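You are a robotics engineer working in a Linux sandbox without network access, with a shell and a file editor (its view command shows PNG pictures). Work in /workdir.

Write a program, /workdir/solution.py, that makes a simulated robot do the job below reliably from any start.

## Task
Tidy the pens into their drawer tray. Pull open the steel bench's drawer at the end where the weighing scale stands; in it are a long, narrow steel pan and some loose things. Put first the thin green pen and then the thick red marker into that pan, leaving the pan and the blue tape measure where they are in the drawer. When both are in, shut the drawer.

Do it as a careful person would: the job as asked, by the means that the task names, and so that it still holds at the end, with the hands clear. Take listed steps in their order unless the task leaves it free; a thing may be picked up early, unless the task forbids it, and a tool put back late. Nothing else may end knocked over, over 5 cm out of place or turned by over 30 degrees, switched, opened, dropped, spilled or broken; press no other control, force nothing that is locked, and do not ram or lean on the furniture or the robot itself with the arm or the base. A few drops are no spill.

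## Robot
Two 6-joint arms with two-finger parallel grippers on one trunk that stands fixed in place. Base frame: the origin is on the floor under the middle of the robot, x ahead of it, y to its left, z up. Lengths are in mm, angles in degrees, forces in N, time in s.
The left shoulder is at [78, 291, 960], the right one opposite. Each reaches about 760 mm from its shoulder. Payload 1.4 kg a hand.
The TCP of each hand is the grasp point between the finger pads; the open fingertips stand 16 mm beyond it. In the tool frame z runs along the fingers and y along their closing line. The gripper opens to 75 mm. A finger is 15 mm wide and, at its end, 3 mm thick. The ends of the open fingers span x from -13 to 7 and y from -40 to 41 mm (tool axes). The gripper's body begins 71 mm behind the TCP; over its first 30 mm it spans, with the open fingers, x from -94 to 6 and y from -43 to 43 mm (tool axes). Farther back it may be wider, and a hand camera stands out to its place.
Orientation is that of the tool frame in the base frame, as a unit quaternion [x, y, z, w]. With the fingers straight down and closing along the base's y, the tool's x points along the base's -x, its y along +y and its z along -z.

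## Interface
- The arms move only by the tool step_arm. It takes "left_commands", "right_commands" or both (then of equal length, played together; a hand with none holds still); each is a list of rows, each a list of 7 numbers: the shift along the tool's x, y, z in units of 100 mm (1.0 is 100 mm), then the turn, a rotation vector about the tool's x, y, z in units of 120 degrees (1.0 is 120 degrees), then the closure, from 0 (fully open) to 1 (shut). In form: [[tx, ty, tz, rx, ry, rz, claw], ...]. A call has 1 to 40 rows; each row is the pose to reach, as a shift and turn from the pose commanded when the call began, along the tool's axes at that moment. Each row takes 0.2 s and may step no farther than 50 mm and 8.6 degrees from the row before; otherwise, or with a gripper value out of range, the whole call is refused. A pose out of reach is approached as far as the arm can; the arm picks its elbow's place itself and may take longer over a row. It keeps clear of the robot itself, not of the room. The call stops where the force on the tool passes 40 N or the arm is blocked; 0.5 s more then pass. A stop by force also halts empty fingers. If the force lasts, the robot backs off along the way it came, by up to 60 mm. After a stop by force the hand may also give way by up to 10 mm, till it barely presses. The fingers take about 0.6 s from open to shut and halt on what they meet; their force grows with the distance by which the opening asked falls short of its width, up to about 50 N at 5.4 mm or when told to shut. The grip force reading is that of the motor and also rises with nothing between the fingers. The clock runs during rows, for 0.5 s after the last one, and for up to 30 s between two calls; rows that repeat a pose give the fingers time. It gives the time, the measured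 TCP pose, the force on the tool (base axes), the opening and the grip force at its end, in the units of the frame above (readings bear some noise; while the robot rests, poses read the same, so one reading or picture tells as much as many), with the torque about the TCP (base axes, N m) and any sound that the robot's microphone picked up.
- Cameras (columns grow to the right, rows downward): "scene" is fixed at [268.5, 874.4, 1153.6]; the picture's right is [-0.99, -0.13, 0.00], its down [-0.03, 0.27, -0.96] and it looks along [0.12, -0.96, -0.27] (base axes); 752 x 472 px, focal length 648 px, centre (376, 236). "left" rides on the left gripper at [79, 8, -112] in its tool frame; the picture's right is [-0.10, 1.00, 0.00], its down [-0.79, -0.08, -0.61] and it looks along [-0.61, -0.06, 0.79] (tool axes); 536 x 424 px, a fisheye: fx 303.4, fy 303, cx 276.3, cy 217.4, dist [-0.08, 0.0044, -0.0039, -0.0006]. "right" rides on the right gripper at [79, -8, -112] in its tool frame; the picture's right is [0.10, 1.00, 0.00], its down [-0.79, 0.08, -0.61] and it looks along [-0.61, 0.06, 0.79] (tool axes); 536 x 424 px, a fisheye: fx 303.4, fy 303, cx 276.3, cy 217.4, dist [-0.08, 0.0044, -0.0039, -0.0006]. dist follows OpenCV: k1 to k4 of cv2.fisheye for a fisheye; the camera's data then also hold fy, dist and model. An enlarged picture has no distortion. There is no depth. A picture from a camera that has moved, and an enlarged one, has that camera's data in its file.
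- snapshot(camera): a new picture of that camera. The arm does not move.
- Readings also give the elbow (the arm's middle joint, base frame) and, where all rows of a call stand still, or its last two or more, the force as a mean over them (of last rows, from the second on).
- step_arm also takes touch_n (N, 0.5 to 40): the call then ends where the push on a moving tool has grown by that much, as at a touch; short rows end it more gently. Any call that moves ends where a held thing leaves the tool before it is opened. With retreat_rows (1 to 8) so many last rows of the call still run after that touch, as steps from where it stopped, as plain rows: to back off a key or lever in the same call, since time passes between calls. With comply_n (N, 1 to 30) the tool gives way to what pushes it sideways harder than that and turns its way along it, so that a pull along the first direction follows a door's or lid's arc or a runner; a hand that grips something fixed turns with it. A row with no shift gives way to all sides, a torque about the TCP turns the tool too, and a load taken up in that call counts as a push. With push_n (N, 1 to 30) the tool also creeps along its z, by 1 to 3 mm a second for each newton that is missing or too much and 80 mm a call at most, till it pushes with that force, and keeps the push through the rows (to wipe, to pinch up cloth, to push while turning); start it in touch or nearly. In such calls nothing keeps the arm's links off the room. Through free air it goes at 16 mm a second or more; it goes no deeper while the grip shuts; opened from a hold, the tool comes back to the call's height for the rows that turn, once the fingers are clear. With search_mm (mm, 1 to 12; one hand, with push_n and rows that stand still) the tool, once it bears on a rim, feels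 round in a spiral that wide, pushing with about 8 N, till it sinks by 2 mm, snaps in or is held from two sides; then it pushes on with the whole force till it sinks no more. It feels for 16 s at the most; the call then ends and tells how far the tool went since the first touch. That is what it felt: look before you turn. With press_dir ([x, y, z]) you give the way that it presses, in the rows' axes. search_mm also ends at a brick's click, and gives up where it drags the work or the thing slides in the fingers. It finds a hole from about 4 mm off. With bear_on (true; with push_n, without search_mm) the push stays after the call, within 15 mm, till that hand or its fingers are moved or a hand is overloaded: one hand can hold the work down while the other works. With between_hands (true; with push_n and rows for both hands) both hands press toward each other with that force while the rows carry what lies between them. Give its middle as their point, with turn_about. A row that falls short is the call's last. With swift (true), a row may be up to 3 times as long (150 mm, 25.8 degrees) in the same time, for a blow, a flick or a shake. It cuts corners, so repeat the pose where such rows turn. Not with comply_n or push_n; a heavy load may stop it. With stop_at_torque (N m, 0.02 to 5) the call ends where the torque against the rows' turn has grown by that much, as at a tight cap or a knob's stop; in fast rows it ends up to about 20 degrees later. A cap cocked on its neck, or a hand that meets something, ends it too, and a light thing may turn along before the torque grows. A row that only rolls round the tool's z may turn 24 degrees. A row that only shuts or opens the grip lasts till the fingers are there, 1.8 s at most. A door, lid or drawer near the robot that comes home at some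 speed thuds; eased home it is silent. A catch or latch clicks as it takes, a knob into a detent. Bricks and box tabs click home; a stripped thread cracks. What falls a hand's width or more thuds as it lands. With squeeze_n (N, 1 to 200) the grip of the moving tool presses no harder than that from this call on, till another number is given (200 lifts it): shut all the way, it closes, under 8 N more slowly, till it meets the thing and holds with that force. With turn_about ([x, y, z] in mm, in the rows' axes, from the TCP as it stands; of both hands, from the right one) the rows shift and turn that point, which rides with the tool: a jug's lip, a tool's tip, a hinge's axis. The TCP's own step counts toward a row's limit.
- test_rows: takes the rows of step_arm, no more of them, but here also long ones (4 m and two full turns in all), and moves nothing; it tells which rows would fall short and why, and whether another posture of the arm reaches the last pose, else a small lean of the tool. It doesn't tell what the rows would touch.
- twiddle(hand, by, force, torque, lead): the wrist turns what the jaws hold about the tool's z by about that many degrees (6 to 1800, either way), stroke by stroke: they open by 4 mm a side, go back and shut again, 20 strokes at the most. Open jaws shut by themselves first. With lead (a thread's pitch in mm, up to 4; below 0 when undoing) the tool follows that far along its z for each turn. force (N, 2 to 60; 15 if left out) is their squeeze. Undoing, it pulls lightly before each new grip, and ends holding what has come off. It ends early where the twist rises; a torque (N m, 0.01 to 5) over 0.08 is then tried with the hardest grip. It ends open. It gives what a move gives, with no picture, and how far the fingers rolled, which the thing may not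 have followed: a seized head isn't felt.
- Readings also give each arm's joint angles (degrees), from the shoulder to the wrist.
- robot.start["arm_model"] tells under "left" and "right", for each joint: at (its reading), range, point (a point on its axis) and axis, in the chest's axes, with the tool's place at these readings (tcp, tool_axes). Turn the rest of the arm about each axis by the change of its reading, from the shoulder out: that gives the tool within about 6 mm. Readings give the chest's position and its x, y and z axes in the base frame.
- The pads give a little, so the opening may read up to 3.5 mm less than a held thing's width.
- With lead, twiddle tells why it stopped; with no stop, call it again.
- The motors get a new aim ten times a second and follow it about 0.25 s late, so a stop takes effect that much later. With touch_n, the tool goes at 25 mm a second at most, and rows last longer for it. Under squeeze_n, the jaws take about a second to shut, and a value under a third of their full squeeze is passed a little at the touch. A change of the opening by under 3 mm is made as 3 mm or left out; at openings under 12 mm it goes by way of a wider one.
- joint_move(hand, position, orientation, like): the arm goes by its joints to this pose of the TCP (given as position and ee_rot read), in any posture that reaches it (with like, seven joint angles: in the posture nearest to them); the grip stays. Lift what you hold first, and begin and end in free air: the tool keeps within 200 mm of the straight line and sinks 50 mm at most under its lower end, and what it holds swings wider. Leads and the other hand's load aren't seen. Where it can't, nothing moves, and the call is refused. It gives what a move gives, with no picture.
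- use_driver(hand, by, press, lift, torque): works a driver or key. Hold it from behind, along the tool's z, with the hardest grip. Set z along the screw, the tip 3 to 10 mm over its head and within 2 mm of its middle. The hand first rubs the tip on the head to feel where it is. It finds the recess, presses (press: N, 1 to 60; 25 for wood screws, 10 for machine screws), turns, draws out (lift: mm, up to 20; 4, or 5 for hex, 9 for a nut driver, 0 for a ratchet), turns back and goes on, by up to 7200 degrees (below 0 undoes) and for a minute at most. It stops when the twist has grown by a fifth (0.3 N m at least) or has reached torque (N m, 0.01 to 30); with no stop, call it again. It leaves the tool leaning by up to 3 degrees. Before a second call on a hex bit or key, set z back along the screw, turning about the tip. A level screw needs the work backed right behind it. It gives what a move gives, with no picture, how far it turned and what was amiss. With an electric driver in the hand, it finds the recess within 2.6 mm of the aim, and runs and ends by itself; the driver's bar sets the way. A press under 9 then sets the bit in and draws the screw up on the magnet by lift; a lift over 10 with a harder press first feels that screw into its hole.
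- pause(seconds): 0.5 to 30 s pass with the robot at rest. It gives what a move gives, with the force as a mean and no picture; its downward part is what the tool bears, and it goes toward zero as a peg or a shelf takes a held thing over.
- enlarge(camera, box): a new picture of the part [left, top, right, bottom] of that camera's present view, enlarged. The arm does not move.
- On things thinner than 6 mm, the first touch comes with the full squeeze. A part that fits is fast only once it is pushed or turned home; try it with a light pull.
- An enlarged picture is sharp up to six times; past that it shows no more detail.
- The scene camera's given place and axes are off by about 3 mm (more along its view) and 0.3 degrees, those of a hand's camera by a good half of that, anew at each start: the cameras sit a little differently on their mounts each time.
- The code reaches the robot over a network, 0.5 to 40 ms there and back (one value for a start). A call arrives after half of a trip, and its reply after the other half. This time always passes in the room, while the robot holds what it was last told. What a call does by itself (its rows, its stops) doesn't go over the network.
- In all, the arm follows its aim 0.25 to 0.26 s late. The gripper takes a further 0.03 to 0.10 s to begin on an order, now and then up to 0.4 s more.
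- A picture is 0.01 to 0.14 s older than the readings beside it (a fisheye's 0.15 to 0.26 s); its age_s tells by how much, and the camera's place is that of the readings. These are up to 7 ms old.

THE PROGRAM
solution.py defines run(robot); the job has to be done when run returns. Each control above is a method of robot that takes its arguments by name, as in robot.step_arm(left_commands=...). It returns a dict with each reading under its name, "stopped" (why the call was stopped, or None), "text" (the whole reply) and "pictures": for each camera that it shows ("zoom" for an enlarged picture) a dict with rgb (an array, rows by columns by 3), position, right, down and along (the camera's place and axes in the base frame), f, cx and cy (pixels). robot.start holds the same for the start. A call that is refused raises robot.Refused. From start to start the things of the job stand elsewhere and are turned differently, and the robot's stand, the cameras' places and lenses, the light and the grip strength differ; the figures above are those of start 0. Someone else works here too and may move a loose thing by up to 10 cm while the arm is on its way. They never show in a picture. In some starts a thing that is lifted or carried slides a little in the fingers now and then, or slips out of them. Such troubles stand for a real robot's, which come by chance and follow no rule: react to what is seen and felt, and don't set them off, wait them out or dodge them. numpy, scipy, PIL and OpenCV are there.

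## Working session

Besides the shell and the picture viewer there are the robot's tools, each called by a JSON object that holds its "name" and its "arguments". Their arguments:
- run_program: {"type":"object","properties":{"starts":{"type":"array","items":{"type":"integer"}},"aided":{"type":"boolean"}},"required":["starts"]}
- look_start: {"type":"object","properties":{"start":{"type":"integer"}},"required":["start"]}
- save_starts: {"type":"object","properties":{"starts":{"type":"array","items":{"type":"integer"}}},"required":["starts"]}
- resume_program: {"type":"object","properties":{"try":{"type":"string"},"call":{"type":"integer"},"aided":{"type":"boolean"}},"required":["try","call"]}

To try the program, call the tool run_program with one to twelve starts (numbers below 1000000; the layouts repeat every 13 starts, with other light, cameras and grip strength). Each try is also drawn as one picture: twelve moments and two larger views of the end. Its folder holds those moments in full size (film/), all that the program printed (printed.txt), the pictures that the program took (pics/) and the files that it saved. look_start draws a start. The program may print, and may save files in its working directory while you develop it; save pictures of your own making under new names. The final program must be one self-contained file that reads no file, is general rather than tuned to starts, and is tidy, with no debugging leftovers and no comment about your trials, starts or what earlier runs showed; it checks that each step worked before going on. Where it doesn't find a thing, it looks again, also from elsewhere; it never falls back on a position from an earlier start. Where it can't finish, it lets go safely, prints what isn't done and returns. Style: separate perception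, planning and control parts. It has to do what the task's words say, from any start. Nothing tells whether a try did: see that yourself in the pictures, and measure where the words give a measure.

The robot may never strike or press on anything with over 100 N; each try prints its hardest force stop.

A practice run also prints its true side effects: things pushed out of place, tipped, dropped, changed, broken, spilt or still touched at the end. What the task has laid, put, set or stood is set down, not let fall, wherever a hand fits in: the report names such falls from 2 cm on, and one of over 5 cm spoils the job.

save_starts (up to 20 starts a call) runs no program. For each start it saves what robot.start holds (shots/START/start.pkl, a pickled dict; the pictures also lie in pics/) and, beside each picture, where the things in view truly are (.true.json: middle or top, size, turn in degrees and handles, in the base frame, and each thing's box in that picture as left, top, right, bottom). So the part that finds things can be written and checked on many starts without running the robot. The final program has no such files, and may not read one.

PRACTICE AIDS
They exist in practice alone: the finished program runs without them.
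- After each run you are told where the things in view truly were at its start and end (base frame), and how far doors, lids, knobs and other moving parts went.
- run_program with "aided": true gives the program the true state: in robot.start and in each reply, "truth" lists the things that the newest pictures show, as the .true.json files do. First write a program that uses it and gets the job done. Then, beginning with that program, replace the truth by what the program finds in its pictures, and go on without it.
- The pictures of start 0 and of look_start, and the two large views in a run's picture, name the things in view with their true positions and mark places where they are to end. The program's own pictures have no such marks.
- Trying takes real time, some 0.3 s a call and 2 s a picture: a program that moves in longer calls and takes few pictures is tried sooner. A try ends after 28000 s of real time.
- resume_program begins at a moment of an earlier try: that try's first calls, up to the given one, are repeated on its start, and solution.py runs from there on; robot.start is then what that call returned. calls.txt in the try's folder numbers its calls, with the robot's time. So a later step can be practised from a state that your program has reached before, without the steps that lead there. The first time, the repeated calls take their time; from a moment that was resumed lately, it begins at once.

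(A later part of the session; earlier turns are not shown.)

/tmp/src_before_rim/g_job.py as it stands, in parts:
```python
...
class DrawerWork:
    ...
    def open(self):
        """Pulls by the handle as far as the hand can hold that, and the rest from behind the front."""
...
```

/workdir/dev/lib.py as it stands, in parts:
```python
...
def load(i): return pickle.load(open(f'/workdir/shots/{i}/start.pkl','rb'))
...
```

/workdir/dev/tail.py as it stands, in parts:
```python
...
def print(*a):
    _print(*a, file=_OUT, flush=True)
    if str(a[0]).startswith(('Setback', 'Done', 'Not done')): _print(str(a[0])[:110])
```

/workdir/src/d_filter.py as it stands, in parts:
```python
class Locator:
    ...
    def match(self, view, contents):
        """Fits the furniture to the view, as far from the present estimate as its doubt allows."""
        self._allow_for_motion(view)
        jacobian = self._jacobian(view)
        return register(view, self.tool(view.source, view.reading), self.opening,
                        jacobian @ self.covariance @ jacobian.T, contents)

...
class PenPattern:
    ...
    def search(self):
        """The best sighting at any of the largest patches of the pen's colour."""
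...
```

```bash
cd /workdir && python dev/chk.py 021_start159 | cut -c1-600; python - <<'EOF'
import pickle
K=pickle.load(open('/workdir/runs/021_start159/looks.pkl','rb')); print([(k['call'],k['source']) for k in K])
EOF
```

```text
021_start159 | pen [-5. 17.] z743 yaw1 mar [-136.   81.] z743 yaw14 | min share 0.64 Not done: put the red marker in the pan; shut the drawer
      moved pen [(25, [221.0, 77.0, 740.0, 157.0]), (75, [240.0, -98.0, 773.0, 153.0]), (76, [241.0, -99.0, 747.0, 152.0]), (130, [241.0, -106.0, 743.0, 154.0])]
      moved small steel pan [(25, [238.0, -116.0, 767.0, -29.0]), (130, [238.0, -123.0, 767.0, -27.0])]
      Setback: left on the rim on purpose
      Setback: the right arm stopped (stopped in row 12 (right hand): the held thing left the tool; the commanded pose is now the measured one)
      Setback: something is in the way of the right hand
      Setback: something is in the way of the right hand
      Setback: something is in the way of the right hand
      Setback: there is no room to take the red marker
      Setback: there is no room to take the red marker
      Setback: there is no room to take the red marker
      Setback: there is no room to take the red marker
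[(8, 'right'), (10, 'right'), (12, 'right'), (19, 'right'), (25, 'right'), (33, 'right'), (36, 'right'), (39, 'right'), (42, 'right'), (44, 'right'), (52, 'right'), (61, 'right'), (64, 'right'), (66, 'right'), (74, 'right'), (80, 'right'), (83, 'right'), (85, 'right'), (97, 'right'), (100, 'right'), (104, 'left'), (108, 'right'), (114, 'right'), (117, 'right'), (123, 'right'), (126, 'right'), (132, 'right')]
```

```bash
cd /workdir && cat > dev/depth.py <<'EOF'
# per grip: roll, lean, how high the hand stood before and after shutting, and whether the pen slipped
import sys,glob,pickle,re,numpy as np
rows=[]
for r in sorted(sum((glob.glob('/workdir/runs/'+a+'*') for a in sys.argv[1:]),[])):
    try: L=pickle.load(open(r+'/log.pkl','rb')); txt=open(r+'/detail.txt').read().split('\n')
    except Exception: continue
    for j,l in enumerate(txt):
        m=re.match(r'\s*(\d+)\s+gap (\w+) 0 -> ([\d.]+)',l)
        if not(m and int(m[1])>30 and float(m[3])>3 and 'move' in txt[j-1]): continue
        i=int(m[1]); side=m[2]; plan=[p for p in txt[:j] if 'plan' in p][-1]; rad=4.8 if 'green' in plan else 8.7
        z=np.array(re.search(r' z \[(.*?)\]',plan)[1].split(),float); roll=abs(np.degrees(np.arctan2(z[1],-z[2]))); lean=np.degrees(np.arcsin(abs(z[0])/100)); along=float(re.search(r'along (-?\d+)',plan)[1])
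        k=j-1
        while 'move' in txt[k-1] and float(re.search(r'to \[(.*?)\]',txt[k-1])[1].split()[2])<765: k-=1
        goal=float(re.search(r'to \[(.*?)\]',txt[k])[1].split()[2])
        if goal>765: continue
        miss=float(re.search(r'miss \[(.*?)\]',txt[k])[1].split()[2])-4; c0=int(txt[k].split()[0])
        Z=lambda c:L[c][1][side+'_position'][2]
        before=miss+Z(i-1)-Z(c0); sink=Z(i-1)-Z(i); gap=float(re.search(r'gap (\d+) marg',plan)[1])
        early=(gap/2-rad)*np.sin(np.radians(roll)); d=(rad-(rad+3)*np.sin(np.radians(roll)))/np.cos(np.radians(roll))
        slip=any('held thing' in t for t in txt[j+1:j+4]); s=int(r.split('start')[1])
        rows.append((d-max(early-sink,0)/np.cos(np.radians(roll)),s,s%13,'pen' if rad<5 else 'mar',side[0],along,roll,lean,gap,before,early,sink,float(m[3]),slip))
rows.sort()
print(len(rows),'grips',sum(r[-1] for r in rows),'slips')
for n,r in enumerate(rows):
    if n<32 or r[-1]: print('#%3d overlap %4.1f start %3d L%2d %s %s along %3.0f roll %2.0f lean %2.0f gap %2.0f high %4.1f early %3.1f sink %3.1f shut %4.1f %s'%(n,*r[:-1],'SLIP' if r[-1] else ''))
print(np.percentile([r[0] for r in rows],[10,25,50,75]))
EOF
python dev/depth.py 009 01[0-5] 02
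```

```text
145 grips 6 slips
#  0 overlap -0.1 start  28 L 2 pen r along -16 roll 14 lean 11 gap 36 high -1.2 early 3.2 sink 0.2 shut 11.1 SLIP
#  1 overlap  0.3 start 105 L 1 pen l along  28 roll 19 lean 14 gap 29 high -1.9 early 3.1 sink 1.1 shut  8.2 
#  2 overlap  0.6 start  33 L 7 pen r along  -6 roll 19 lean 25 gap 33 high  0.2 early 3.7 sink 2.0 shut  8.6 
#  3 overlap  1.0 start 101 L10 mar r along  -0 roll 23 lean 24 gap 45 high  0.0 early 5.4 sink 2.3 shut 16.1 
#  4 overlap  1.4 start 152 L 9 pen r along  -6 roll 17 lean 14 gap 20 high -1.8 early 1.6 sink 0.4 shut  9.0 
#  5 overlap  1.7 start 106 L 2 pen r along  -4 roll 15 lean 17 gap 32 high  0.6 early 2.9 sink 1.8 shut  8.8 
#  6 overlap  1.7 start 144 L 1 pen l along  29 roll 19 lean 13 gap 29 high -0.7 early 3.1 sink 2.4 shut  8.5 
#  7 overlap  1.8 start 120 L 3 mar r along -18 roll 31 lean 19 gap 42 high  5.5 early 6.4 sink 5.3 shut 15.8 
#  8 overlap  1.9 start 134 L 4 pen l along  32 roll 11 lean 25 gap 32 high -1.8 early 2.1 sink 0.6 shut  8.3 SLIP
#  9 overlap  1.9 start  27 L 1 pen l along  19 roll 19 lean  9 gap 27 high  1.0 early 2.8 sink 2.4 shut  9.0 
# 10 overlap  2.1 start 132 L 2 pen r along  -4 roll 14 lean 17 gap 33 high -1.0 early 2.9 sink 2.1 shut  8.8 
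# 11 overlap  2.1 start 101 L10 pen r along  18 roll  8 lean 18 gap 35 high -2.2 early 1.9 sink 0.3 shut  8.8 
# 12 overlap  2.2 start 152 L 9 pen r along  -7 roll 11 lean 25 gap 35 high -0.8 early 2.5 sink 1.4 shut  9.0 
# 13 overlap  2.2 start  36 L10 pen r along  12 roll  9 lean 18 gap 35 high -0.1 early 2.0 sink 0.6 shut  9.0 
# 14 overlap  2.2 start  38 L12 pen r along -19 roll 11 lean 21 gap 35 high -1.2 early 2.4 sink 1.3 shut  8.8 
# 15 overlap  2.2 start 134 L 4 pen r along  -1 roll 18 lean  9 gap 36 high  4.7 early 4.1 sink 3.9 shut  8.6 
# 16 overlap  2.3 start 118 L 1 pen l along  28 roll 19 lean 13 gap 29 high  1.3 early 3.1 sink 3.0 shut  8.3 
# 17 overlap  2.3 start 157 L 1 pen l along  28 roll 19 lean 14 gap 29 high  1.1 early 3.1 sink 3.0 shut  8.3 
# 18 overlap  2.3 start  37 L11 mar r along -30 roll 17 lean 16 gap 45 high -1.6 early 4.1 sink 1.2 shut 15.6 
# 19 overlap  2.4 start 136 L 6 pen r along  31 roll 16 lean  5 gap 16 high -2.2 early 0.9 sink 0.5 shut  8.4 
# 20 overlap  2.4 start 111 L 7 pen r along  -4 roll 18 lean 25 gap 36 high  1.0 early 4.1 sink 4.0 shut  8.8 
# 21 overlap  2.4 start 124 L 7 pen r along  -5 roll 19 lean 25 gap 36 high  2.6 early 4.2 sink 4.5 shut  8.6 
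# 22 overlap  2.4 start 137 L 7 pen r along  -5 roll 19 lean 25 gap 38 high  2.8 early 4.5 sink 4.7 shut  8.7 
# 23 overlap  2.4 start 163 L 7 pen r along  -6 roll 19 lean 25 gap 36 high  1.3 early 4.2 sink 4.4 shut  8.6 
# 24 overlap  2.4 start 131 L 1 pen l along  28 roll 19 lean 13 gap 29 high  0.8 early 3.1 sink 3.1 shut  8.3 
# 25 overlap  2.5 start 147 L 4 pen l along  28 roll 13 lean 25 gap 32 high -0.8 early 2.6 sink 2.0 shut  9.0 
# 26 overlap  2.5 start 119 L 2 pen r along  -4 roll 14 lean 17 gap 32 high -0.9 early 2.7 sink 2.2 shut  8.8 
# 27 overlap  2.5 start 133 L 3 pen r along  10 roll  7 lean  8 gap 36 high -2.0 early 1.6 sink 0.2 shut  8.6 
# 28 overlap  2.5 start 123 L 6 pen r along  10 roll 17 lean 10 gap 35 high  1.0 early 3.7 sink 3.6 shut  8.8 
# 29 overlap  2.5 start 150 L 7 pen r along  -5 roll 18 lean 25 gap 36 high  1.3 early 4.1 sink 4.1 shut  8.9 
# 30 overlap  2.5 start  32 L 6 pen r along   9 roll 16 lean 10 gap 37 high  0.7 early 3.7 sink 3.5 shut  8.7 
# 31 overlap  2.6 start 107 L 3 mar r along -15 roll 31 lean 19 gap 45 high  8.0 early 7.1 sink 6.7 shut 15.8 
# 45 overlap  3.2 start 147 L 4 pen l along  33 roll 11 lean 25 gap 32 high -1.7 early 2.1 sink 1.9 shut  9.0 SLIP
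# 53 overlap  3.3 start 159 L 3 mar r along -17 roll 30 lean 19 gap 42 high  4.0 early 6.1 sink 6.2 shut 16.1 SLIP
# 63 overlap  3.6 start  30 L 4 pen l along  32 roll  8 lean 24 gap 29 high -2.4 early 1.4 sink 1.2 shut  8.9 SLIP
# 74 overlap  4.2 start  38 L12 pen l along -19 roll  3 lean 21 gap 29 high -3.2 early 0.5 sink 0.3 shut 10.9 SLIP
[2.21701802 2.69064105 3.99579991 5.65869011]
```

```bash
cd /workdir && ls -la . src dev && wc -l src/*.py && cat dev/build.sh && cat dev/ed.py
```

```text
.:
total 128
drwxr-xr-x  9 agent agent  4096 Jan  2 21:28 .
drwxr-xr-x 22 root  root   4096 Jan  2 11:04 ..
drwxr-xr-x  2 agent agent  4096 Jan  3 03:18 dev
drwxr-xr-x  2 agent agent  4096 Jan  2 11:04 pics
drwxr-xr-x 99 agent agent  4096 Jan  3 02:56 runs
drwxr-xr-x 15 agent agent  4096 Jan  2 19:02 shots
-rw-r--r--  1 agent agent 90390 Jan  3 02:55 solution.py
drwxr-xr-x  2 agent agent  4096 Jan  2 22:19 src
drwxr-xr-x  2 agent agent  4096 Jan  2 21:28 src_old
drwxr-xr-x  3 agent agent  4096 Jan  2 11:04 start0

dev:
total 4720
drwxr-xr-x 2 agent agent    4096 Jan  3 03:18 .
drwxr-xr-x 9 agent agent    4096 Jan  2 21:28 ..
-rw-r--r-- 1 agent agent    7111 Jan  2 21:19 ba.py
-rw-r--r-- 1 agent agent    1876 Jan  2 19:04 base0.py
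-rw-r--r-- 1 agent agent    6891 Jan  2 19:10 base1.py
-rwxr-xr-x 1 agent agent     207 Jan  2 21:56 build.sh
-rw-r--r-- 1 agent agent    1742 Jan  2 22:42 chk.py
-rw-r--r-- 1 agent agent    2482 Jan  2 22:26 common.py
-rw-r--r-- 1 agent agent    2042 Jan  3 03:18 depth.py
-rw-r--r-- 1 agent agent    1462 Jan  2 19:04 e1.py
-rw-r--r-- 1 agent agent    1998 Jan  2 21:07 e2.py
-rw-r--r-- 1 agent agent    1860 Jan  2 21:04 e3.py
-rw-r--r-- 1 agent agent     356 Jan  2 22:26 ed.py
-rw-r--r-- 1 agent agent  182488 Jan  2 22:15 errs.pkl
-rw-r--r-- 1 agent agent    1262 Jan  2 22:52 grips.py
-rw-r--r-- 1 agent agent    4213 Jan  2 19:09 kin.py
-rw-r--r-- 1 agent agent    4082 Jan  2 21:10 layouts.pkl
-rw-r--r-- 1 agent agent    2379 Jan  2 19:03 lib.py
-rw-r--r-- 1 agent agent 1506292 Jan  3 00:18 m.png
-rw-r--r-- 1 agent agent 2911570 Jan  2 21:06 m2.png
-rw-r--r-- 1 agent agent     193 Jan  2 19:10 mkbase.sh
-rw-r--r-- 1 agent agent     902 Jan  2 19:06 mont.py
-rw-r--r-- 1 agent agent     884 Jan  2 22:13 ov.py
-rw-r--r-- 1 agent agent     968 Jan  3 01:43 slip.py
-rwxr-xr-x 1 agent agent     169 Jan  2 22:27 sum.sh
-rw-r--r-- 1 agent agent     313 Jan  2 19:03 t1.py
-rw-r--r-- 1 agent agent     577 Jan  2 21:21 t10.py
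-rw-r--r-- 1 agent agent     494 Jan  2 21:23 t11.py
-rw-r--r-- 1 agent agent     974 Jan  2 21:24 t12.py
-rw-r--r-- 1 agent agent    2178 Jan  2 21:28 t13.py
-rw-r--r-- 1 agent agent    1861 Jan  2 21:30 t14.py
-rw-r--r-- 1 agent agent    1154 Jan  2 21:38 t15.py
-rw-r--r-- 1 agent agent    1646 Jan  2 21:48 t16.py
-rw-r--r-- 1 agent agent    3005 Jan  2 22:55 t17.py
-rw-r--r-- 1 agent agent     622 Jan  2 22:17 t18.py
-rw-r--r-- 1 agent agent     923 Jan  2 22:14 t19.py
-rw-r--r-- 1 agent agent     591 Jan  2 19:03 t2.py
-rw-r--r-- 1 agent agent    2464 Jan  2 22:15 t20.py
-rw-r--r-- 1 agent agent    1842 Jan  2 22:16 t21.py
-rw-r--r-- 1 agent agent     902 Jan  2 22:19 t22.py
-rw-r--r-- 1 agent agent    1335 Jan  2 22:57 t23.py
-rw-r--r-- 1 agent agent    1850 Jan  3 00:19 t24.py
-rw-r--r-- 1 agent agent    1067 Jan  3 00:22 t25.py
-rw-r--r-- 1 agent agent     526 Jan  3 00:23 t26.py
-rw-r--r-- 1 agent agent     955 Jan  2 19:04 t3.py
-rw-r--r-- 1 agent agent    1397 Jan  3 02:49 t30.py
-rw-r--r-- 1 agent agent    1014 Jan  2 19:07 t4.py
-rw-r--r-- 1 agent agent    1248 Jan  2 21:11 t5.py
-rw-r--r-- 1 agent agent     410 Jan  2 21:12 t6.py
-rw-r--r-- 1 agent agent     314 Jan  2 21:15 t7.py
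-rw-r--r-- 1 agent agent     782 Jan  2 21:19 t8.py
-rw-r--r-- 1 agent agent     959 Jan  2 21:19 t9.py
-rw-r--r-- 1 agent agent    3826 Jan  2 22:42 tail.py
-rw-r--r-- 1 agent agent    1552 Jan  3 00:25 tail_corrupt.py
-rw-r--r-- 1 agent agent     682 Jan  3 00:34 tail_drop.py
-rw-r--r-- 1 agent agent    1115 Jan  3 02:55 tail_rim.py

src:
total 108
drwxr-xr-x 2 agent agent  4096 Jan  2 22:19 .
drwxr-xr-x 9 agent agent  4096 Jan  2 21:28 ..
-rw-r--r-- 1 agent agent  4876 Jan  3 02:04 a_head.py
-rw-r--r-- 1 agent agent  8352 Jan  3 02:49 b_model.py
-rw-r--r-- 1 agent agent 16173 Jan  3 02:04 c_view.py
-rw-r--r-- 1 agent agent 17833 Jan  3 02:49 d_filter.py
-rw-r--r-- 1 agent agent 16787 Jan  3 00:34 e_plan.py
-rw-r--r-- 1 agent agent  5120 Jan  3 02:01 f_control.py
-rw-r--r-- 1 agent agent 16308 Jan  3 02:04 g_job.py
  147 src/a_head.py
  175 src/b_model.py
  330 src/c_view.py
  353 src/d_filter.py
  315 src/e_plan.py
  117 src/f_control.py
  354 src/g_job.py
 1791 total
#!/bin/sh
cd /workdir; if [ "$1" = final ]; then cat src/*.py > solution.py; else cat src/*.py dev/tail.py > solution.py; fi
python -c "import ast;ast.parse(open('solution.py').read())" && wc -l solution.py
def sub(f,a,b,n=1):
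    s=open(f).read(); assert s.count(a)==n,(f,a,s.count(a)); open(f,'w').write(s.replace(a,b))
def between(f,a,b,new):
    s=open(f).read(); i=s.index(a); j=s.index(b,i) if b else len(s); open(f,'w').write(s[:i]+new+s[j:])
A,B,C,D,E,F,G=['/workdir/src/'+n+'.py' for n in 'a_head b_model c_view d_filter e_plan f_control g_job'.split()]
```

```bash
cd /workdir && cat src/a_head.py src/b_model.py
```

```text
"""Open the bench drawer, lay the green pen and then the red marker in its pan, shut the drawer.

The robot stands at the scale's end of the bench, so the drawer is the one within its reach.
Lengths are in mm and angles in degrees. The work is done in the drawer's frame: its origin is on
the room's floor under the middle of the handle, x points into the bench, y to the left and z up.
The hands' readings are some degrees off, so every picture is first matched to the drawer's edges,
which tells where the hand truly is.
"""
from copy import deepcopy
from dataclasses import dataclass, field
from functools import lru_cache, partial
from itertools import product

import cv2
import numpy as np
from scipy import ndimage
from scipy.spatial.transform import Rotation as Rot

AHEAD, LEFT, UP = np.eye(3)
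SIDES = {"left": 1, "right": -1}


class Setback(Exception):
    """A step did not work; it may be tried again."""


class Stopped(Setback):
    """The robot broke off a move."""


# ======================================================================================
# Geometry
# ======================================================================================

def unit(v):
    v = np.asarray(v, float)
    return v / np.maximum(np.linalg.norm(v, axis=-1, keepdims=True), 1e-9)


def turn(axis, degrees):
    """Rotation matrices about one axis, for one angle or an array of angles."""
    return Rot.from_rotvec(np.multiply.outer(np.radians(degrees), unit(axis))).as_matrix()


def spin(vector):
    """Rotation matrix of a rotation vector in degrees."""
    return Rot.from_rotvec(vector, degrees=True).as_matrix()


def rotation_vector(matrix):
    return Rot.from_matrix(matrix).as_rotvec(degrees=True)


def transposed(matrices):
    return np.swapaxes(matrices, -1, -2)


def rotated(matrices, vectors):
    return np.einsum("...ij,...j->...i", matrices, vectors)


def heading(degrees):
    """Level unit vectors at these angles from the x axis."""
    angle = np.radians(degrees)
    return np.stack([np.cos(angle), np.sin(angle), np.zeros_like(angle)], axis=-1)


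def wrap(degrees):
    return (degrees + 180.0) % 360.0 - 180.0


def grid(*values):
    """All combinations of the given values, one to a row."""
    return np.stack(np.meshgrid(*values, indexing="ij"), axis=-1).reshape(-1, len(values)).astype(float)


def ramp(value, low, high):
    return np.clip((value - low) / (high - low), 0.0, 1.0)


def corner_distance(first, second):
    """Signed distance from the corner where both of two signed distances are negative."""
    return np.hypot(np.maximum(first, 0), np.maximum(second, 0)) + np.minimum(np.maximum(first, second), 0)


def outline_distance(points, half_sizes, radius=0.0):
    """Signed level distance from a rectangle with rounded corners about the origin."""
    return corner_distance(np.abs(points[..., 0]) - half_sizes[0] + radius,
                           np.abs(points[..., 1]) - half_sizes[1] + radius) - radius


@dataclass
class Pose:
    """A place and the axes there, as the columns of a matrix; or arrays of both."""
    at: np.ndarray
    axes: np.ndarray

    def __getitem__(self, index):
        return Pose(self.at[index], self.axes[index])

    def place(self, points):
        at = self.at if self.at.ndim == 1 else self.at[:, None]
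        return at + np.asarray(points, float) @ transposed(self.axes)

    def local(self, points):
        return (np.asarray(points, float) - self.at) @ self.axes

    def times(self, other):
        return Pose(self.at + rotated(self.axes, other.at), self.axes @ other.axes)

    def inverse(self):
        return Pose(-rotated(transposed(self.axes), self.at), transposed(self.axes))

    def shifted(self, shift):
        return Pose(self.at + shift, self.axes)

    def nudged(self, change):
        """This pose after a shift (three numbers) and a turn about its own place (three more)."""
        return Pose(self.at + change[..., :3], spin(change[..., 3:6]) @ self.axes)

    def change_to(self, other):
        return np.concatenate([other.at - self.at, rotation_vector(other.axes @ transposed(self.axes))], axis=-1)


def level_pose(x, y, z, yaw):
    return Pose(np.stack(np.broadcast_arrays(x, y, z), axis=-1).astype(float), turn(UP, yaw))


def pose_of(places, height):
    """Level poses from their x, y and yaw."""
    return level_pose(places[..., 0], places[..., 1], height, places[..., 2])


def place_of(pose):
    return np.r_[pose.at[:2], np.degrees(np.arctan2(pose.axes[1, 0], pose.axes[0, 0]))]


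def is_near(first, second, distance, degrees):
    change = first.change_to(second)
    return np.linalg.norm(change[:3]) < distance and np.linalg.norm(change[3:]) < degrees


def straight(start, goal, count=25):
    """Poses at even steps from one pose to another."""
    return start.nudged(np.outer(np.linspace(0, 1, count), start.change_to(goal)))


# ======================================================================================
# Shapes of the furniture, the things and the hand
# ======================================================================================

HANDLE_HEIGHT, HANDLE_HALF, HANDLE_RADIUS = 790.0, 90.0, 6.0
PANEL_FRONT, PANEL_BACK, PANEL_HALF, PANEL_BOTTOM, PANEL_TOP = 43.0, 58.0, 270.0, 718.5, 858.5
WALL_FRONT, WALL_HALF, WALL_TOP, WALL_BACK, FLOOR, FILLET = 61.0, 244.0, 833.5, 540.0, 735.0, 2.0
BENCH_FRONT, BENCH_UNDERSIDE, BENCH_TOP = 25.5, 863.5, 897.0
TRAVEL = 380.0

PAN_OUTSIDE, PAN_MOUTH, PAN_BOTTOM = (133.0, 81.0), (117.7, 66.0), (106.0, 56.0)
PAN_RIM, PAN_FLOOR, PAN_CORNER = 798.0, 738.5, 20.0
TAPE_RADIUS, TAPE_HEIGHT = 42.0, 70.0

FINGERTIP, FULL_GAP = 16.0, 75.0
FINGERS_DOWN = np.diag([-1.0, 1.0, -1.0])
CAMERA_IN_TOOL = np.array([79.0, 0.0, -112.0])
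FINGER_OUTLINE = np.array([  # x, z and thickness round a finger plate, in tool axes
    [7, 16, 3], [-8, 16, 3], [-28, -3, 6], [-48, -21, 13], [-62, -31, 17], [-78, -38, 21],
    [-94, -42, 24], [-94, -63, 24], [-44, -63, 24], [6, -63, 24], [6, -50, 24], [6, -27, 15],
    [7, -5, 6]], float)


@dataclass(frozen=True)
class Kind:
    """A pen as a rod along its own x; stretches of it are given from its middle."""
    name: str
    half_length: float
    radius: float
    channel: int          # of its colour in an RGB picture
    vivid: tuple          # log colour ratios between which a pixel comes to count as coloured
    coloured: tuple       # (from, to, weight) of each coloured stretch
    plain: tuple          # (from, to) of each stretch without that colour
    black: tuple          # (from, to) of each black stretch
    grip_range: tuple     # where it may be gripped
    clip: float           # where the clip or cap begins, on which a finger would get a poor hold


PEN = Kind("green pen", 71.0, 4.8, 1, (0.08, 0.24), ((-61, -15, 1), (-9, 20, 1)),
           ((-76, -61), (20, 45)), ((22, 52),), (-10, 32), -19.0)
MARKER = Kind("red marker", 68.0, 8.7, 0, (0.2, 0.55), ((-68.5, -61.5, 4), (21, 68, 1)),
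              ((-80, -68.5), (-61.5, -40), (-5, 21), (68, 82)), (), (-34, 12), 21.0)
PENS = (PEN, MARKER)


def solid_boxes(opening):
    """The drawer's sheets and the bench top, each as its lower and its upper corner."""
    return np.array([
        [[PANEL_FRONT, -PANEL_HALF, PANEL_BOTTOM], [PANEL_BACK, PANEL_HALF, PANEL_TOP]],
        [[PANEL_BACK, -WALL_HALF, FLOOR - 2], [WALL_FRONT, WALL_HALF, WALL_TOP]],
        [[PANEL_BACK, WALL_HALF, FLOOR - 2], [WALL_BACK, WALL_HALF + 1, WALL_TOP]],
        [[PANEL_BACK, -WALL_HALF - 1, FLOOR - 2], [WALL_BACK, -WALL_HALF, WALL_TOP]],
        [[PANEL_BACK, -WALL_HALF, FLOOR - 2], [WALL_BACK, WALL_HALF, FLOOR]],
        [[opening + BENCH_FRONT, -1500, BENCH_UNDERSIDE], [opening + 700, 600, BENCH_TOP]]])


@dataclass
class Line:
    """A straight feature: a "step" in brightness, a thin bright "ridge", or the middle of a shiny "rod"."""
    start: tuple
    end: tuple
    look: str = "step"
    bright: np.ndarray = field(default_factory=lambda: np.zeros(3))   # the brighter side of a step, if known
    of_bench: bool = False

    def placed(self, pose):
        return Line(*pose.place([self.start, self.end]), self.look, pose.axes @ self.bright)


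def furniture_lines(opening, eye):
    def across(x, half, z, **details):
        return Line((x, -half, z), (x, half, z), **details)

    in_light = float(opening > 40)
    lines = [across(opening + BENCH_FRONT, 400, BENCH_TOP, bright=UP + AHEAD, of_bench=True),
             across(opening + BENCH_FRONT, 400, BENCH_UNDERSIDE, bright=UP, of_bench=True),
             across(PANEL_FRONT, PANEL_HALF, PANEL_TOP, bright=in_light * AHEAD),
             across(PANEL_FRONT, PANEL_HALF, PANEL_BOTTOM),
             across(WALL_FRONT, WALL_HALF - 5, WALL_TOP, look="ridge"),
             across(WALL_FRONT + FILLET, WALL_HALF - 5, FLOOR, bright=AHEAD),
             across(0, HANDLE_HALF - 12, HANDLE_HEIGHT, look="rod")]
    if in_light:
        lines.append(across(PANEL_BACK, PANEL_HALF, PANEL_TOP, bright=-AHEAD))
    for side in (1, -1):
        end, wall, leg = side * PANEL_HALF, side * WALL_HALF, side * HANDLE_HALF
        inwards = -side * LEFT * (side * eye[1] < WALL_HALF)
        foot = wall + side * FILLET + 2 * FILLET * inwards[1]
        lines += [Line((PANEL_FRONT, end, PANEL_BOTTOM), (PANEL_FRONT, end, PANEL_TOP)),
                  Line((PANEL_FRONT, end, PANEL_TOP), (PANEL_BACK, end, PANEL_TOP), bright=-side * LEFT),
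                  Line((WALL_FRONT + 5, wall, WALL_TOP), (WALL_FRONT + opening, wall, WALL_TOP), look="ridge"),
                  Line((WALL_FRONT + 5, foot, FLOOR), (WALL_FRONT + opening, foot, FLOOR), bright=inwards),
                  Line((10, leg, HANDLE_HEIGHT), (PANEL_FRONT - 3, leg, HANDLE_HEIGHT), look="rod")]
    return lines


def pan_lines():
    """The straight parts of the outer and inner edge of the pan's rim, in the pan's frame."""
    long, short = np.array(PAN_MOUTH) - PAN_CORNER
    lines = []
    for (length, width), rim in ((PAN_OUTSIDE, -1), (PAN_MOUTH, 1)):
        for side in (1, -1):
            x, y, bright = side * length, side * width, side * rim
            lines += [Line((-long, y, PAN_RIM), (long, y, PAN_RIM), bright=bright * LEFT),
                      Line((x, -short, PAN_RIM), (x, short, PAN_RIM), bright=bright * AHEAD)]
    return lines


def is_over_pan(points, pan):
    return outline_distance(pan.local(points), PAN_MOUTH, PAN_CORNER) < 0


def lying_poses(kind, places, pan, on_rim=False):
    """Poses of a pen that lies at these places (x, y, yaw): on the floor, in the pan or across its rim."""
    ground = PAN_RIM if on_rim else np.where(is_over_pan(places * [1, 1, 0], pan), PAN_FLOOR, FLOOR)
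    return pose_of(places, ground + kind.radius + 0.5)


def lies_on_rim(pen):
    return pen.at[2] > PAN_RIM


def pen_distance(kind, pen, points):
    """Signed distance from a pen at this pose."""
    along, across, up = np.moveaxis(pen.local(points), -1, 0)
    return np.sqrt(np.maximum(np.abs(along) - kind.half_length, 0) ** 2 + across ** 2 + up ** 2) - kind.radius


def finger_points(gap, side):
    x, z, thickness = FINGER_OUTLINE.T
    inner = np.column_stack([x, np.full_like(x, side * gap / 2), z])
    return np.vstack([inner, inner + np.outer(side * thickness, LEFT)])


def beside_fingertips(points):
    """How far points in tool axes lie outside the two edges that run up from the fingertips."""
    front, heel, upper = FINGER_OUTLINE[:3, :2]
    outwards = unit(upper - heel) @ [[0, -1], [1, 0]]
    return np.maximum(points[..., 0] - front[0], (points[..., ::2] - heel) @ outwards)


def hand_balls():
    """Balls that stake out the shut hand: centres in tool axes, radii, and how far each goes per mm of gap."""
    def outline(corners, step):
        return np.vstack([np.linspace(a, b, int(np.linalg.norm(b - a) / step) + 1, endpoint=False)
                          for a, b in zip(corners, np.roll(corners, -1, axis=0))])

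    parts = [(outline(finger_points(0, side)[len(FINGER_OUTLINE):], 18), 0, side) for side in (1, -1)]
    rail = np.array([[6, 43, 0], [6, -43, 0], [-94, -43, 0], [-94, 43, 0]], float)
    parts += [(outline(rail + z * UP, 30), 0, 0) for z in (-66, -82)]
    parts += [(np.linspace([-44, 0, -100], [-44, 0, -190], 4), 37, 0),
              (np.linspace([10, 0, -125], [55, 0, -125], 3), 14, 0),
              (np.array([[85, 0, -120]]), 25, 0)]
    return (np.vstack([centres for centres, _, _ in parts]),
            np.concatenate([np.full(len(centres), float(radius)) for centres, radius, _ in parts]),
            np.vstack([np.tile(side * LEFT / 2, (len(centres), 1)) for centres, _, side in parts]))


@dataclass
class Contents:
    """What is known to be in the drawer. A pen's pose has its x along it, the pan's along its length."""
    pan: Pose = None
    tape: np.ndarray = None
    pens: dict = field(default_factory=dict)

    def lies_in_pan(self, pen):
        return bool(is_over_pan(pen.at, self.pan)) and not lies_on_rim(pen)

    def pan_is_at(self, pan):
        """Notes the pan's pose; what lies in it has gone along."""
        for kind, pen in self.pens.items():
            if self.lies_in_pan(pen):
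                self.pens[kind] = pan.times(self.pan.inverse()).times(pen)
        self.pan = pan
```

```bash
cd /workdir && cat src/e_plan.py
```

```text
# ======================================================================================
# Planning
# ======================================================================================

HOVER, LOW_HOVER = 95.0, 28.0      # how high the hand waits over a grip or a release
RELEASE_PLAY = 11.0                # how much wider than a pen the fingers open to let it go


class Kinematics:
    """Closed-form kinematics of one arm: a yaw joint, three pitch joints, wrist yaw and roll."""

    JOINTS = [0, 1, 3, 4, 5, 6]
    YAW_MOTOR = 65.0      # how far that motor stands out from the wrist's middle

    def __init__(self, start, side):
        model, chest = start["arm_model"][side], np.array(start["chest position"])
        self.at, self.limits, points, axes = (np.array(model[key])[self.JOINTS]
                                              for key in ("at", "range", "point", "axis"))
        self.base, self.axes = points[0] + chest, unit(axes)
        self.tool = Rot.from_matrix(np.array(model["tool_axes"]).T).as_matrix()
        wrist = points[5] + self.axes[5] * ((points[4] - points[5]) @ self.axes[5])
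        self.wrist_in_tool = (wrist - model["tcp"]) @ self.tool
        self.outward = np.cross(self.axes[1], UP)
        chain = np.vstack([points[1:4], wrist]) - points[0]
        planar = np.column_stack([chain @ self.outward, chain[:, 2]])
        links = np.diff(planar, axis=0)
        self.shoulder, self.lengths = planar[0], np.linalg.norm(links, axis=1)
        self.pitches = np.degrees(np.arctan2(links[:, 0], links[:, 1]))

    def orientations(self, joints):
        axes = np.eye(3)
        for axis, change in zip(self.axes, (joints - self.at).T):
            axes = axes @ turn(axis, change)
        return axes @ self.tool

    def _wrist(self, poses):
        wrist = poses.at + poses.axes @ self.wrist_in_tool - self.base
        return wrist, unit(wrist * [1, 1, 0])

    def _wrist_joints(self, poses):
        """The axes of the wrist's pitch, yaw and roll joints, and the way from the TCP to a point on each."""
        pitch, roll = np.cross(UP, self._wrist(poses)[1]), poses.axes[..., 2]
        yaw = unit(np.cross(roll, pitch))
        offsets = np.stack([self.lengths[2] * np.cross(yaw, pitch), self.YAW_MOTOR * yaw, 0 * roll], axis=-2)
        return np.stack([pitch, yaw, roll], axis=-2), (poses.axes @ self.wrist_in_tool)[..., None, :] + offsets

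    def wrist_motors(self, poses):
        """The middles of the wrist's pitch and yaw motors, in tool axes."""
        return self._wrist_joints(poses)[1][..., :2, :] @ poses.axes

    def change_by_wrist(self, poses, angles):
        """The tool's shift and turn when the three wrist joints turn by these small angles."""
        axes, points = self._wrist_joints(poses)
        return angles @ np.concatenate([np.radians(np.cross(points, axes)), axes], axis=-1)

    def inverse(self, poses):
        """Joint angles for an array of poses, and the degrees left to the nearest limit."""
        wrist, outward = self._wrist(poses)
        yaw = np.degrees(np.arctan2(np.cross(self.outward, outward)[:, 2], outward @ self.outward))
        hand = np.arctan2(np.sum(poses.axes[:, :, 2] * outward, axis=1), poses.axes[:, 2, 2]) % (2 * np.pi)
        upper, fore, last = self.lengths
        ahead = np.hypot(wrist[:, 0], wrist[:, 1]) - last * np.sin(hand) - self.shoulder[0]
        above = wrist[:, 2] - last * np.cos(hand) - self.shoulder[1]
        span = np.hypot(ahead, above)
        bend = np.arccos(np.clip((span ** 2 - upper ** 2 - fore ** 2) / (2 * upper * fore), -1, 1))
        first = np.arctan2(ahead, above) - np.arctan2(fore * np.sin(bend), upper + fore * np.cos(bend))
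        pitch = np.degrees(np.column_stack([first, first + bend, hand])) - self.pitches
        rest = transposed(turn(UP, yaw) @ turn(self.axes[1], pitch[:, 2])) @ poses.axes @ self.tool.T
        yaw_axis, roll_axis = self.axes[4:]
        across = np.cross(yaw_axis, roll_axis)
        swing = np.degrees(np.arctan2(rest @ roll_axis @ across, rest @ roll_axis @ roll_axis))
        rolled = transposed(turn(yaw_axis, swing)) @ rest @ yaw_axis
        roll = np.degrees(np.arctan2(-rolled @ across, rolled @ yaw_axis))
        joints = self.at + np.column_stack([yaw * self.axes[0][2], np.diff(pitch, prepend=0.0), swing, roll])
        middle = self.limits.mean(axis=1)
        joints = middle + wrap(joints - middle)
        spare = np.minimum(joints - self.limits[:, 0], self.limits[:, 1] - joints).min(axis=1)
        return joints, np.minimum(spare, (upper + fore - span) / 2)


def facing_drawer(pitch):
    """Tool axes that point at the drawer's front, this far below level, with one finger over the other."""
    return turn(LEFT, pitch) @ np.column_stack([-LEFT, -UP, AHEAD])


def handle_pose(back=0.0):
    """The hand round the handle's bar, or so far back from there."""
    axes = facing_drawer(42)
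    return Pose(np.array([0, -40, HANDLE_HEIGHT]) + (3 - back) * axes[:, 2], axes)


@dataclass(frozen=True)
class Stroke:
    """A move of the drawer to one end of its travel by the shut fingertips, which bear on its front."""
    tips: tuple
    way: int            # along x
    pitches: tuple      # of the hand, with the handle near the robot and far from it
    end: float          # the opening there
    force: float        # with which it is pressed to that end
    gentle: float       # how far before that end the small steps begin
    step: float         # their length

    def poses(self, leads, handle_x):
        """The hand with its fingertips so far beyond where they bear."""
        shifts = self.way * np.asarray(leads)
        axes = facing_drawer(np.interp(handle_x + shifts, (240, 470), self.pitches))
        return Pose(self.tips + np.multiply.outer(shifts, AHEAD) - FINGERTIP * axes[..., 2], axes)

    def lead(self, tool):
        return self.way * (tool.place(FINGERTIP * UP)[0] - self.tips[0])


DRAW_OUT = Stroke((WALL_FRONT + 6, -170, WALL_TOP - 12), -1, (110, 77), TRAVEL, 0.0, 0.0, 4.0)
PUSH_HOME = Stroke((PANEL_FRONT - 2, -70, HANDLE_HEIGHT + 35), 1, (78, 20), 0.0, 23.0, 11.0, 2.5)


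def resting_pose(side):
    """Where an idle hand waits, in the base frame."""
    return Pose(np.array([250.0, 430.0 * SIDES[side], 990.0]), turn(UP, 30 * SIDES[side]) @ FINGERS_DOWN)


def front_viewpoints():
    """Poses of the right hand, in the base frame, whose camera faces the bench from well away."""
    for y, z, pitch in ((-70, 950, 40), (-200, 900, 50), (40, 920, 45)):
        axes = turn(LEFT, -pitch) @ FINGERS_DOWN
        yield Pose(np.array([320, y, z]) - axes @ CAMERA_IN_TOOL, axes)


@dataclass
class Visit:
    """The hand down at a pen: its pose relative to the pen, the fingers' gap and the way up per mm of rise."""
    side: str
    kind: Kind
    pen: Pose
    hand: Pose
    gap: np.ndarray
    way_up: np.ndarray

    def tool(self, rise=0.0):
        return self.pen.times(self.hand).shifted(rise * self.way_up)

    def held(self):
        """Points along the gripped pen's middle line, in tool axes."""
        reach = self.kind.half_length - self.kind.radius / 2
        return self.hand.inverse().place(np.outer(np.linspace(-1, 1, 7), reach * AHEAD))


def penalty(margin, scale):
    return np.where(margin > 0, np.exp(-np.abs(margin) / scale), 1 - 2 * margin / scale)


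def cheapest(cost, ranges, samples, rounds):
    """Minimises a cost over a box of parameters by the cross-entropy method; gives the cost and these."""
    rng, (low, high) = np.random.default_rng(0), np.array(ranges, float).T
    trials = rng.uniform(low, high, (2 * samples, len(low)))
    for _ in range(rounds):
        values = cost(trials)
        elite = trials[np.argsort(values)[:samples // 10]]
        trials = np.clip(rng.normal(elite.mean(axis=0), 1.15 * elite.std(axis=0), (samples, len(low))), low, high)
        trials[:5] = elite[:5]
    return values.min(), elite[0]


class Planner:
    """Chooses grips, places in the pan, viewpoints and routes that the arms reach with room to spare."""

    BALLS, RADII, SPREAD = hand_balls()
    MOTOR_RADIUS = 42.0
    LAY_RANGES = [(-35, 35), (-42, 42), (-35, 35), (-45, 45), (-8, 8), (0, 1)]

    def __init__(self, arms, locator, contents):
        self.arms, self.locator, self.contents = arms, locator, contents

    def _distance(self, points, ignored):
        """Signed distance from the furniture and the contents, but for the floor and the ignored pen."""
        x, y, z = np.moveaxis(points, -1, 0)
        to_bench = self.locator.opening + BENCH_FRONT - x
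        distances = [corner_distance(np.maximum(np.minimum(x - WALL_FRONT, WALL_HALF - np.abs(y)), -10 - x),
                                     z - WALL_TOP),
                     corner_distance(np.abs(x - PANEL_FRONT) - (PANEL_BACK - PANEL_FRONT), z - PANEL_TOP),
                     corner_distance(to_bench, np.maximum(z - BENCH_TOP, BENCH_UNDERSIDE - z)),
                     to_bench + 70]
        if self.contents.pan is not None:
            local = self.contents.pan.local(points)
            slope = (PAN_MOUTH[1] - PAN_BOTTOM[1] + 1) * ramp(PAN_RIM - z, 0, PAN_RIM - PAN_FLOOR)
            wall = np.maximum(outline_distance(local, PAN_OUTSIDE, PAN_CORNER),
                              -outline_distance(local, PAN_MOUTH, PAN_CORNER) - slope)
            distances.append(corner_distance(wall, z - PAN_RIM))
        if self.contents.tape is not None:
            distances.append(corner_distance(np.hypot(x - self.contents.tape[0], y - self.contents.tape[1])
                                             - TAPE_RADIUS, z - FLOOR - TAPE_HEIGHT))
        distances += [pen_distance(kind, pen, points) + 3
                      for kind, pen in self.contents.pens.items() if kind is not ignored]
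        return np.minimum.reduce(distances)

    def _margins(self, side, tools, gap, kind=None, held=None):
        """For each pose: the room round the fingertips, the rest of the hand and a held pen; the joints' spare."""
        readings = self.locator.reading(side, tools)

        def room(centres, radii):
            return self._distance(tools.place(centres), kind) - radii

        hand = room(self.BALLS + np.multiply.outer(gap, self.SPREAD), self.RADII)
        motors = room(self.arms[side].wrist_motors(readings), self.MOTOR_RADIUS)
        tips = self.BALLS[:, 2] > -10
        return np.array([hand[:, tips].min(axis=1), np.hstack([hand[:, ~tips], motors]).min(axis=1),
                         np.full(len(hand), 100.0) if held is None else room(held, kind.radius).min(axis=1),
                         self.arms[side].inverse(readings)[1]])

    def _visit_cost(self, visit, lowest_held):
        margins = [self._margins(visit.side, visit.tool(rise), visit.gap, visit.kind,
                                 visit.held() if rise >= lowest_held else None) for rise in (0, 30, 60, HOVER)]
        return [6, 9, 6, 9] @ penalty(np.min(margins, axis=0), np.array([[4.5], [6.0], [5.5], [4.0]]))

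    @staticmethod
    def _way_up(tool_axes, slant):
        return UP + slant[..., None] * (tool_axes[..., 2] / tool_axes[..., 2:, 2] - UP)

    @staticmethod
    def _grip_ranges(kind):
        steepest = np.degrees(np.arcsin((kind.radius - 2.3) / (kind.radius + 3)))
        return [kind.grip_range, (-25, 36), (-steepest, steepest), (6, 30), (0, 1)]

    def _grip(self, side, kind, flip, numbers):
        """The hand on a pen, fingertips on the floor: so far along, leaning along it and rolled about it."""
        along, lean, roll, play, slant = numbers.T
        axes = turn(UP, flip) @ turn(AHEAD, roll) @ turn(LEFT, lean) @ FINGERS_DOWN
        tips = grid([-8, 7], [-kind.radius - 3, kind.radius + 3], [FINGERTIP])
        depth = ((axes[..., 2, :] @ tips.T).min(axis=-1) + kind.radius) / axes[..., 2, 2]
        hand = Pose(np.multiply.outer(along, AHEAD) - depth[..., None] * axes[..., 2], axes)
        pen = self.contents.pens[kind]
        return Visit(side, kind, pen, hand, 2 * kind.radius + play, self._way_up(pen.axes @ axes, slant))

    def _grip_cost(self, grip, numbers):
        along, lean, roll, play, _ = numbers.T
        steepest = self._grip_ranges(grip.kind)[2][1]
        off_clip = beside_fingertips(grip.hand.inverse().place([grip.kind.clip * AHEAD])[:, 0])
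        return (self._visit_cost(grip, 60) + 5 * penalty(off_clip, 3.0) + 8 * penalty(play / 2, 3.5) + (play / 45) ** 2
                + (along / 45) ** 2 + (lean / 45) ** 2 + 2 * (roll / steepest) ** 4 + (roll / 40) ** 2)

    def _lay(self, grip, flip, numbers):
        """The gripped pen in the pan, so that it or the opened fingers just touch the bottom."""
        along, across, yaw, roll, tilt, slant = numbers.T
        pen = self.contents.pan.times(level_pose(along, across, 0, yaw + flip))
        pen = Pose(pen.at, pen.axes @ turn(LEFT, tilt) @ turn(AHEAD, roll))
        tool, gap = pen.times(grip.hand), 2 * grip.kind.radius + RELEASE_PLAY
        lowest = np.minimum(tool.place(self.BALLS + gap * self.SPREAD)[..., 2].min(axis=-1),
                            tool.place(grip.held())[..., 2].min(axis=-1) - grip.kind.radius)
        return Visit(grip.side, grip.kind, pen.shifted(np.multiply.outer(PAN_FLOOR - lowest, UP)), grip.hand,
                     gap, self._way_up(tool.axes, slant))

    def _lay_cost(self, lay, numbers):
        along, across, yaw, _, tilt, _ = numbers.T
        drop = lay.pen.at[:, 2] - PAN_FLOOR - lay.kind.radius
        lane = 0 if lay.kind is PENS[-1] else ((np.abs(across) - 22) / 25) ** 2 + (yaw / 20) ** 2
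        return self._visit_cost(lay, 0) + (drop / 9) ** 2 + (tilt / 12) ** 2 + (along / 50) ** 2 + lane

    def grip(self, kind):
        """The grip, by either hand, that best allows both taking the pen and laying it in the pan."""
        ranges = self._grip_ranges(kind)

        def cost(choice, numbers):
            (side, flip, lay_flip), (first, second) = choice, np.split(numbers, [len(ranges)], axis=1)
            grips = self._grip(side, kind, flip, first)
            return self._grip_cost(grips, first) + self._lay_cost(self._lay(grips, lay_flip, second), second)

        choice, numbers = self._best(cost, product(SIDES, (0, 180), (0, 180)), ranges + self.LAY_RANGES,
                                     f"take the {kind.name}")
        return self._grip(choice[0], kind, choice[1], numbers[:len(ranges)])

    def lay(self, grip):
        """The best way to lay the gripped pen in the pan."""
        def cost(flip, numbers):
            return self._lay_cost(self._lay(grip, flip, numbers), numbers)

        return self._lay(grip, *self._best(cost, (0, 180), self.LAY_RANGES, f"lay the {grip.kind.name} in the pan"))

    @staticmethod
    def _best(cost, choices, ranges, purpose):
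        """The cheapest choice and its numbers: all are weighed roughly, and the best one thoroughly."""
        choice = min(choices, key=lambda choice: cheapest(partial(cost, choice), ranges, 400, 7)[0])
        value, numbers = cheapest(partial(cost, choice), ranges, 700, 14)
        if value > 40:
            raise Setback(f"there is no room to {purpose}")
        return choice, numbers

    def viewpoint(self, side, index):
        """One of four poses whose camera looks into this side of the drawer: high and, if it can be, upright."""
        x, y, yaw = ((72, 130, 0), (98, 195, -35), (168, 210, -80), (138, 20, 70))[index]
        tilts, heights = grid([0, 6, 12], np.arange(1095, 1010, -5)).T
        axes = turn(UP, yaw * SIDES[side]) @ turn(LEFT, -tilts) @ FINGERS_DOWN
        eyes = np.array([x, y * SIDES[side], 0]) + np.outer(heights, UP) - np.outer(4 * tilts, AHEAD)
        tools = Pose(eyes - axes @ CAMERA_IN_TOOL, axes)
        return tools[np.argmax(np.minimum(self._margins(side, tools, 0.0)[-1], 5))]

    def route(self, side, start, goal, gap, grip=None):
        """Poses from start to goal: the wrist turns as its joints allow, and the line bows round obstacles."""
        arm, line = self.arms[side], straight(start, goal)
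        readings = self.locator.reading(side, line)
        joints = np.linspace(*arm.inverse(readings[[0, -1]])[0], len(line.at))
        axes = self.locator.tool(side, Pose(readings.at, arm.orientations(joints))).axes
        axes[[0, -1]] = start.axes, goal.axes
        swell = np.abs(np.sin(np.linspace(0, np.pi, len(line.at)))) ** 0.7
        load = (grip.kind, grip.held()) if grip else ()

        def bowed(bow):
            return Pose(line.at + np.outer(swell, bow), axes)

        def cost(bow):
            margins = self._margins(side, bowed(bow)[1:-1], gap, *load)
            return 40 * penalty(margins, np.array([[8.0], [8.0], [8.0], [2.0]])).mean() + np.linalg.norm(bow) / 150

        return bowed(min(grid([-50, 0, 50], [-50, 0, 50], [-40, 0, 20, 45, 80, 130]), key=cost))
```

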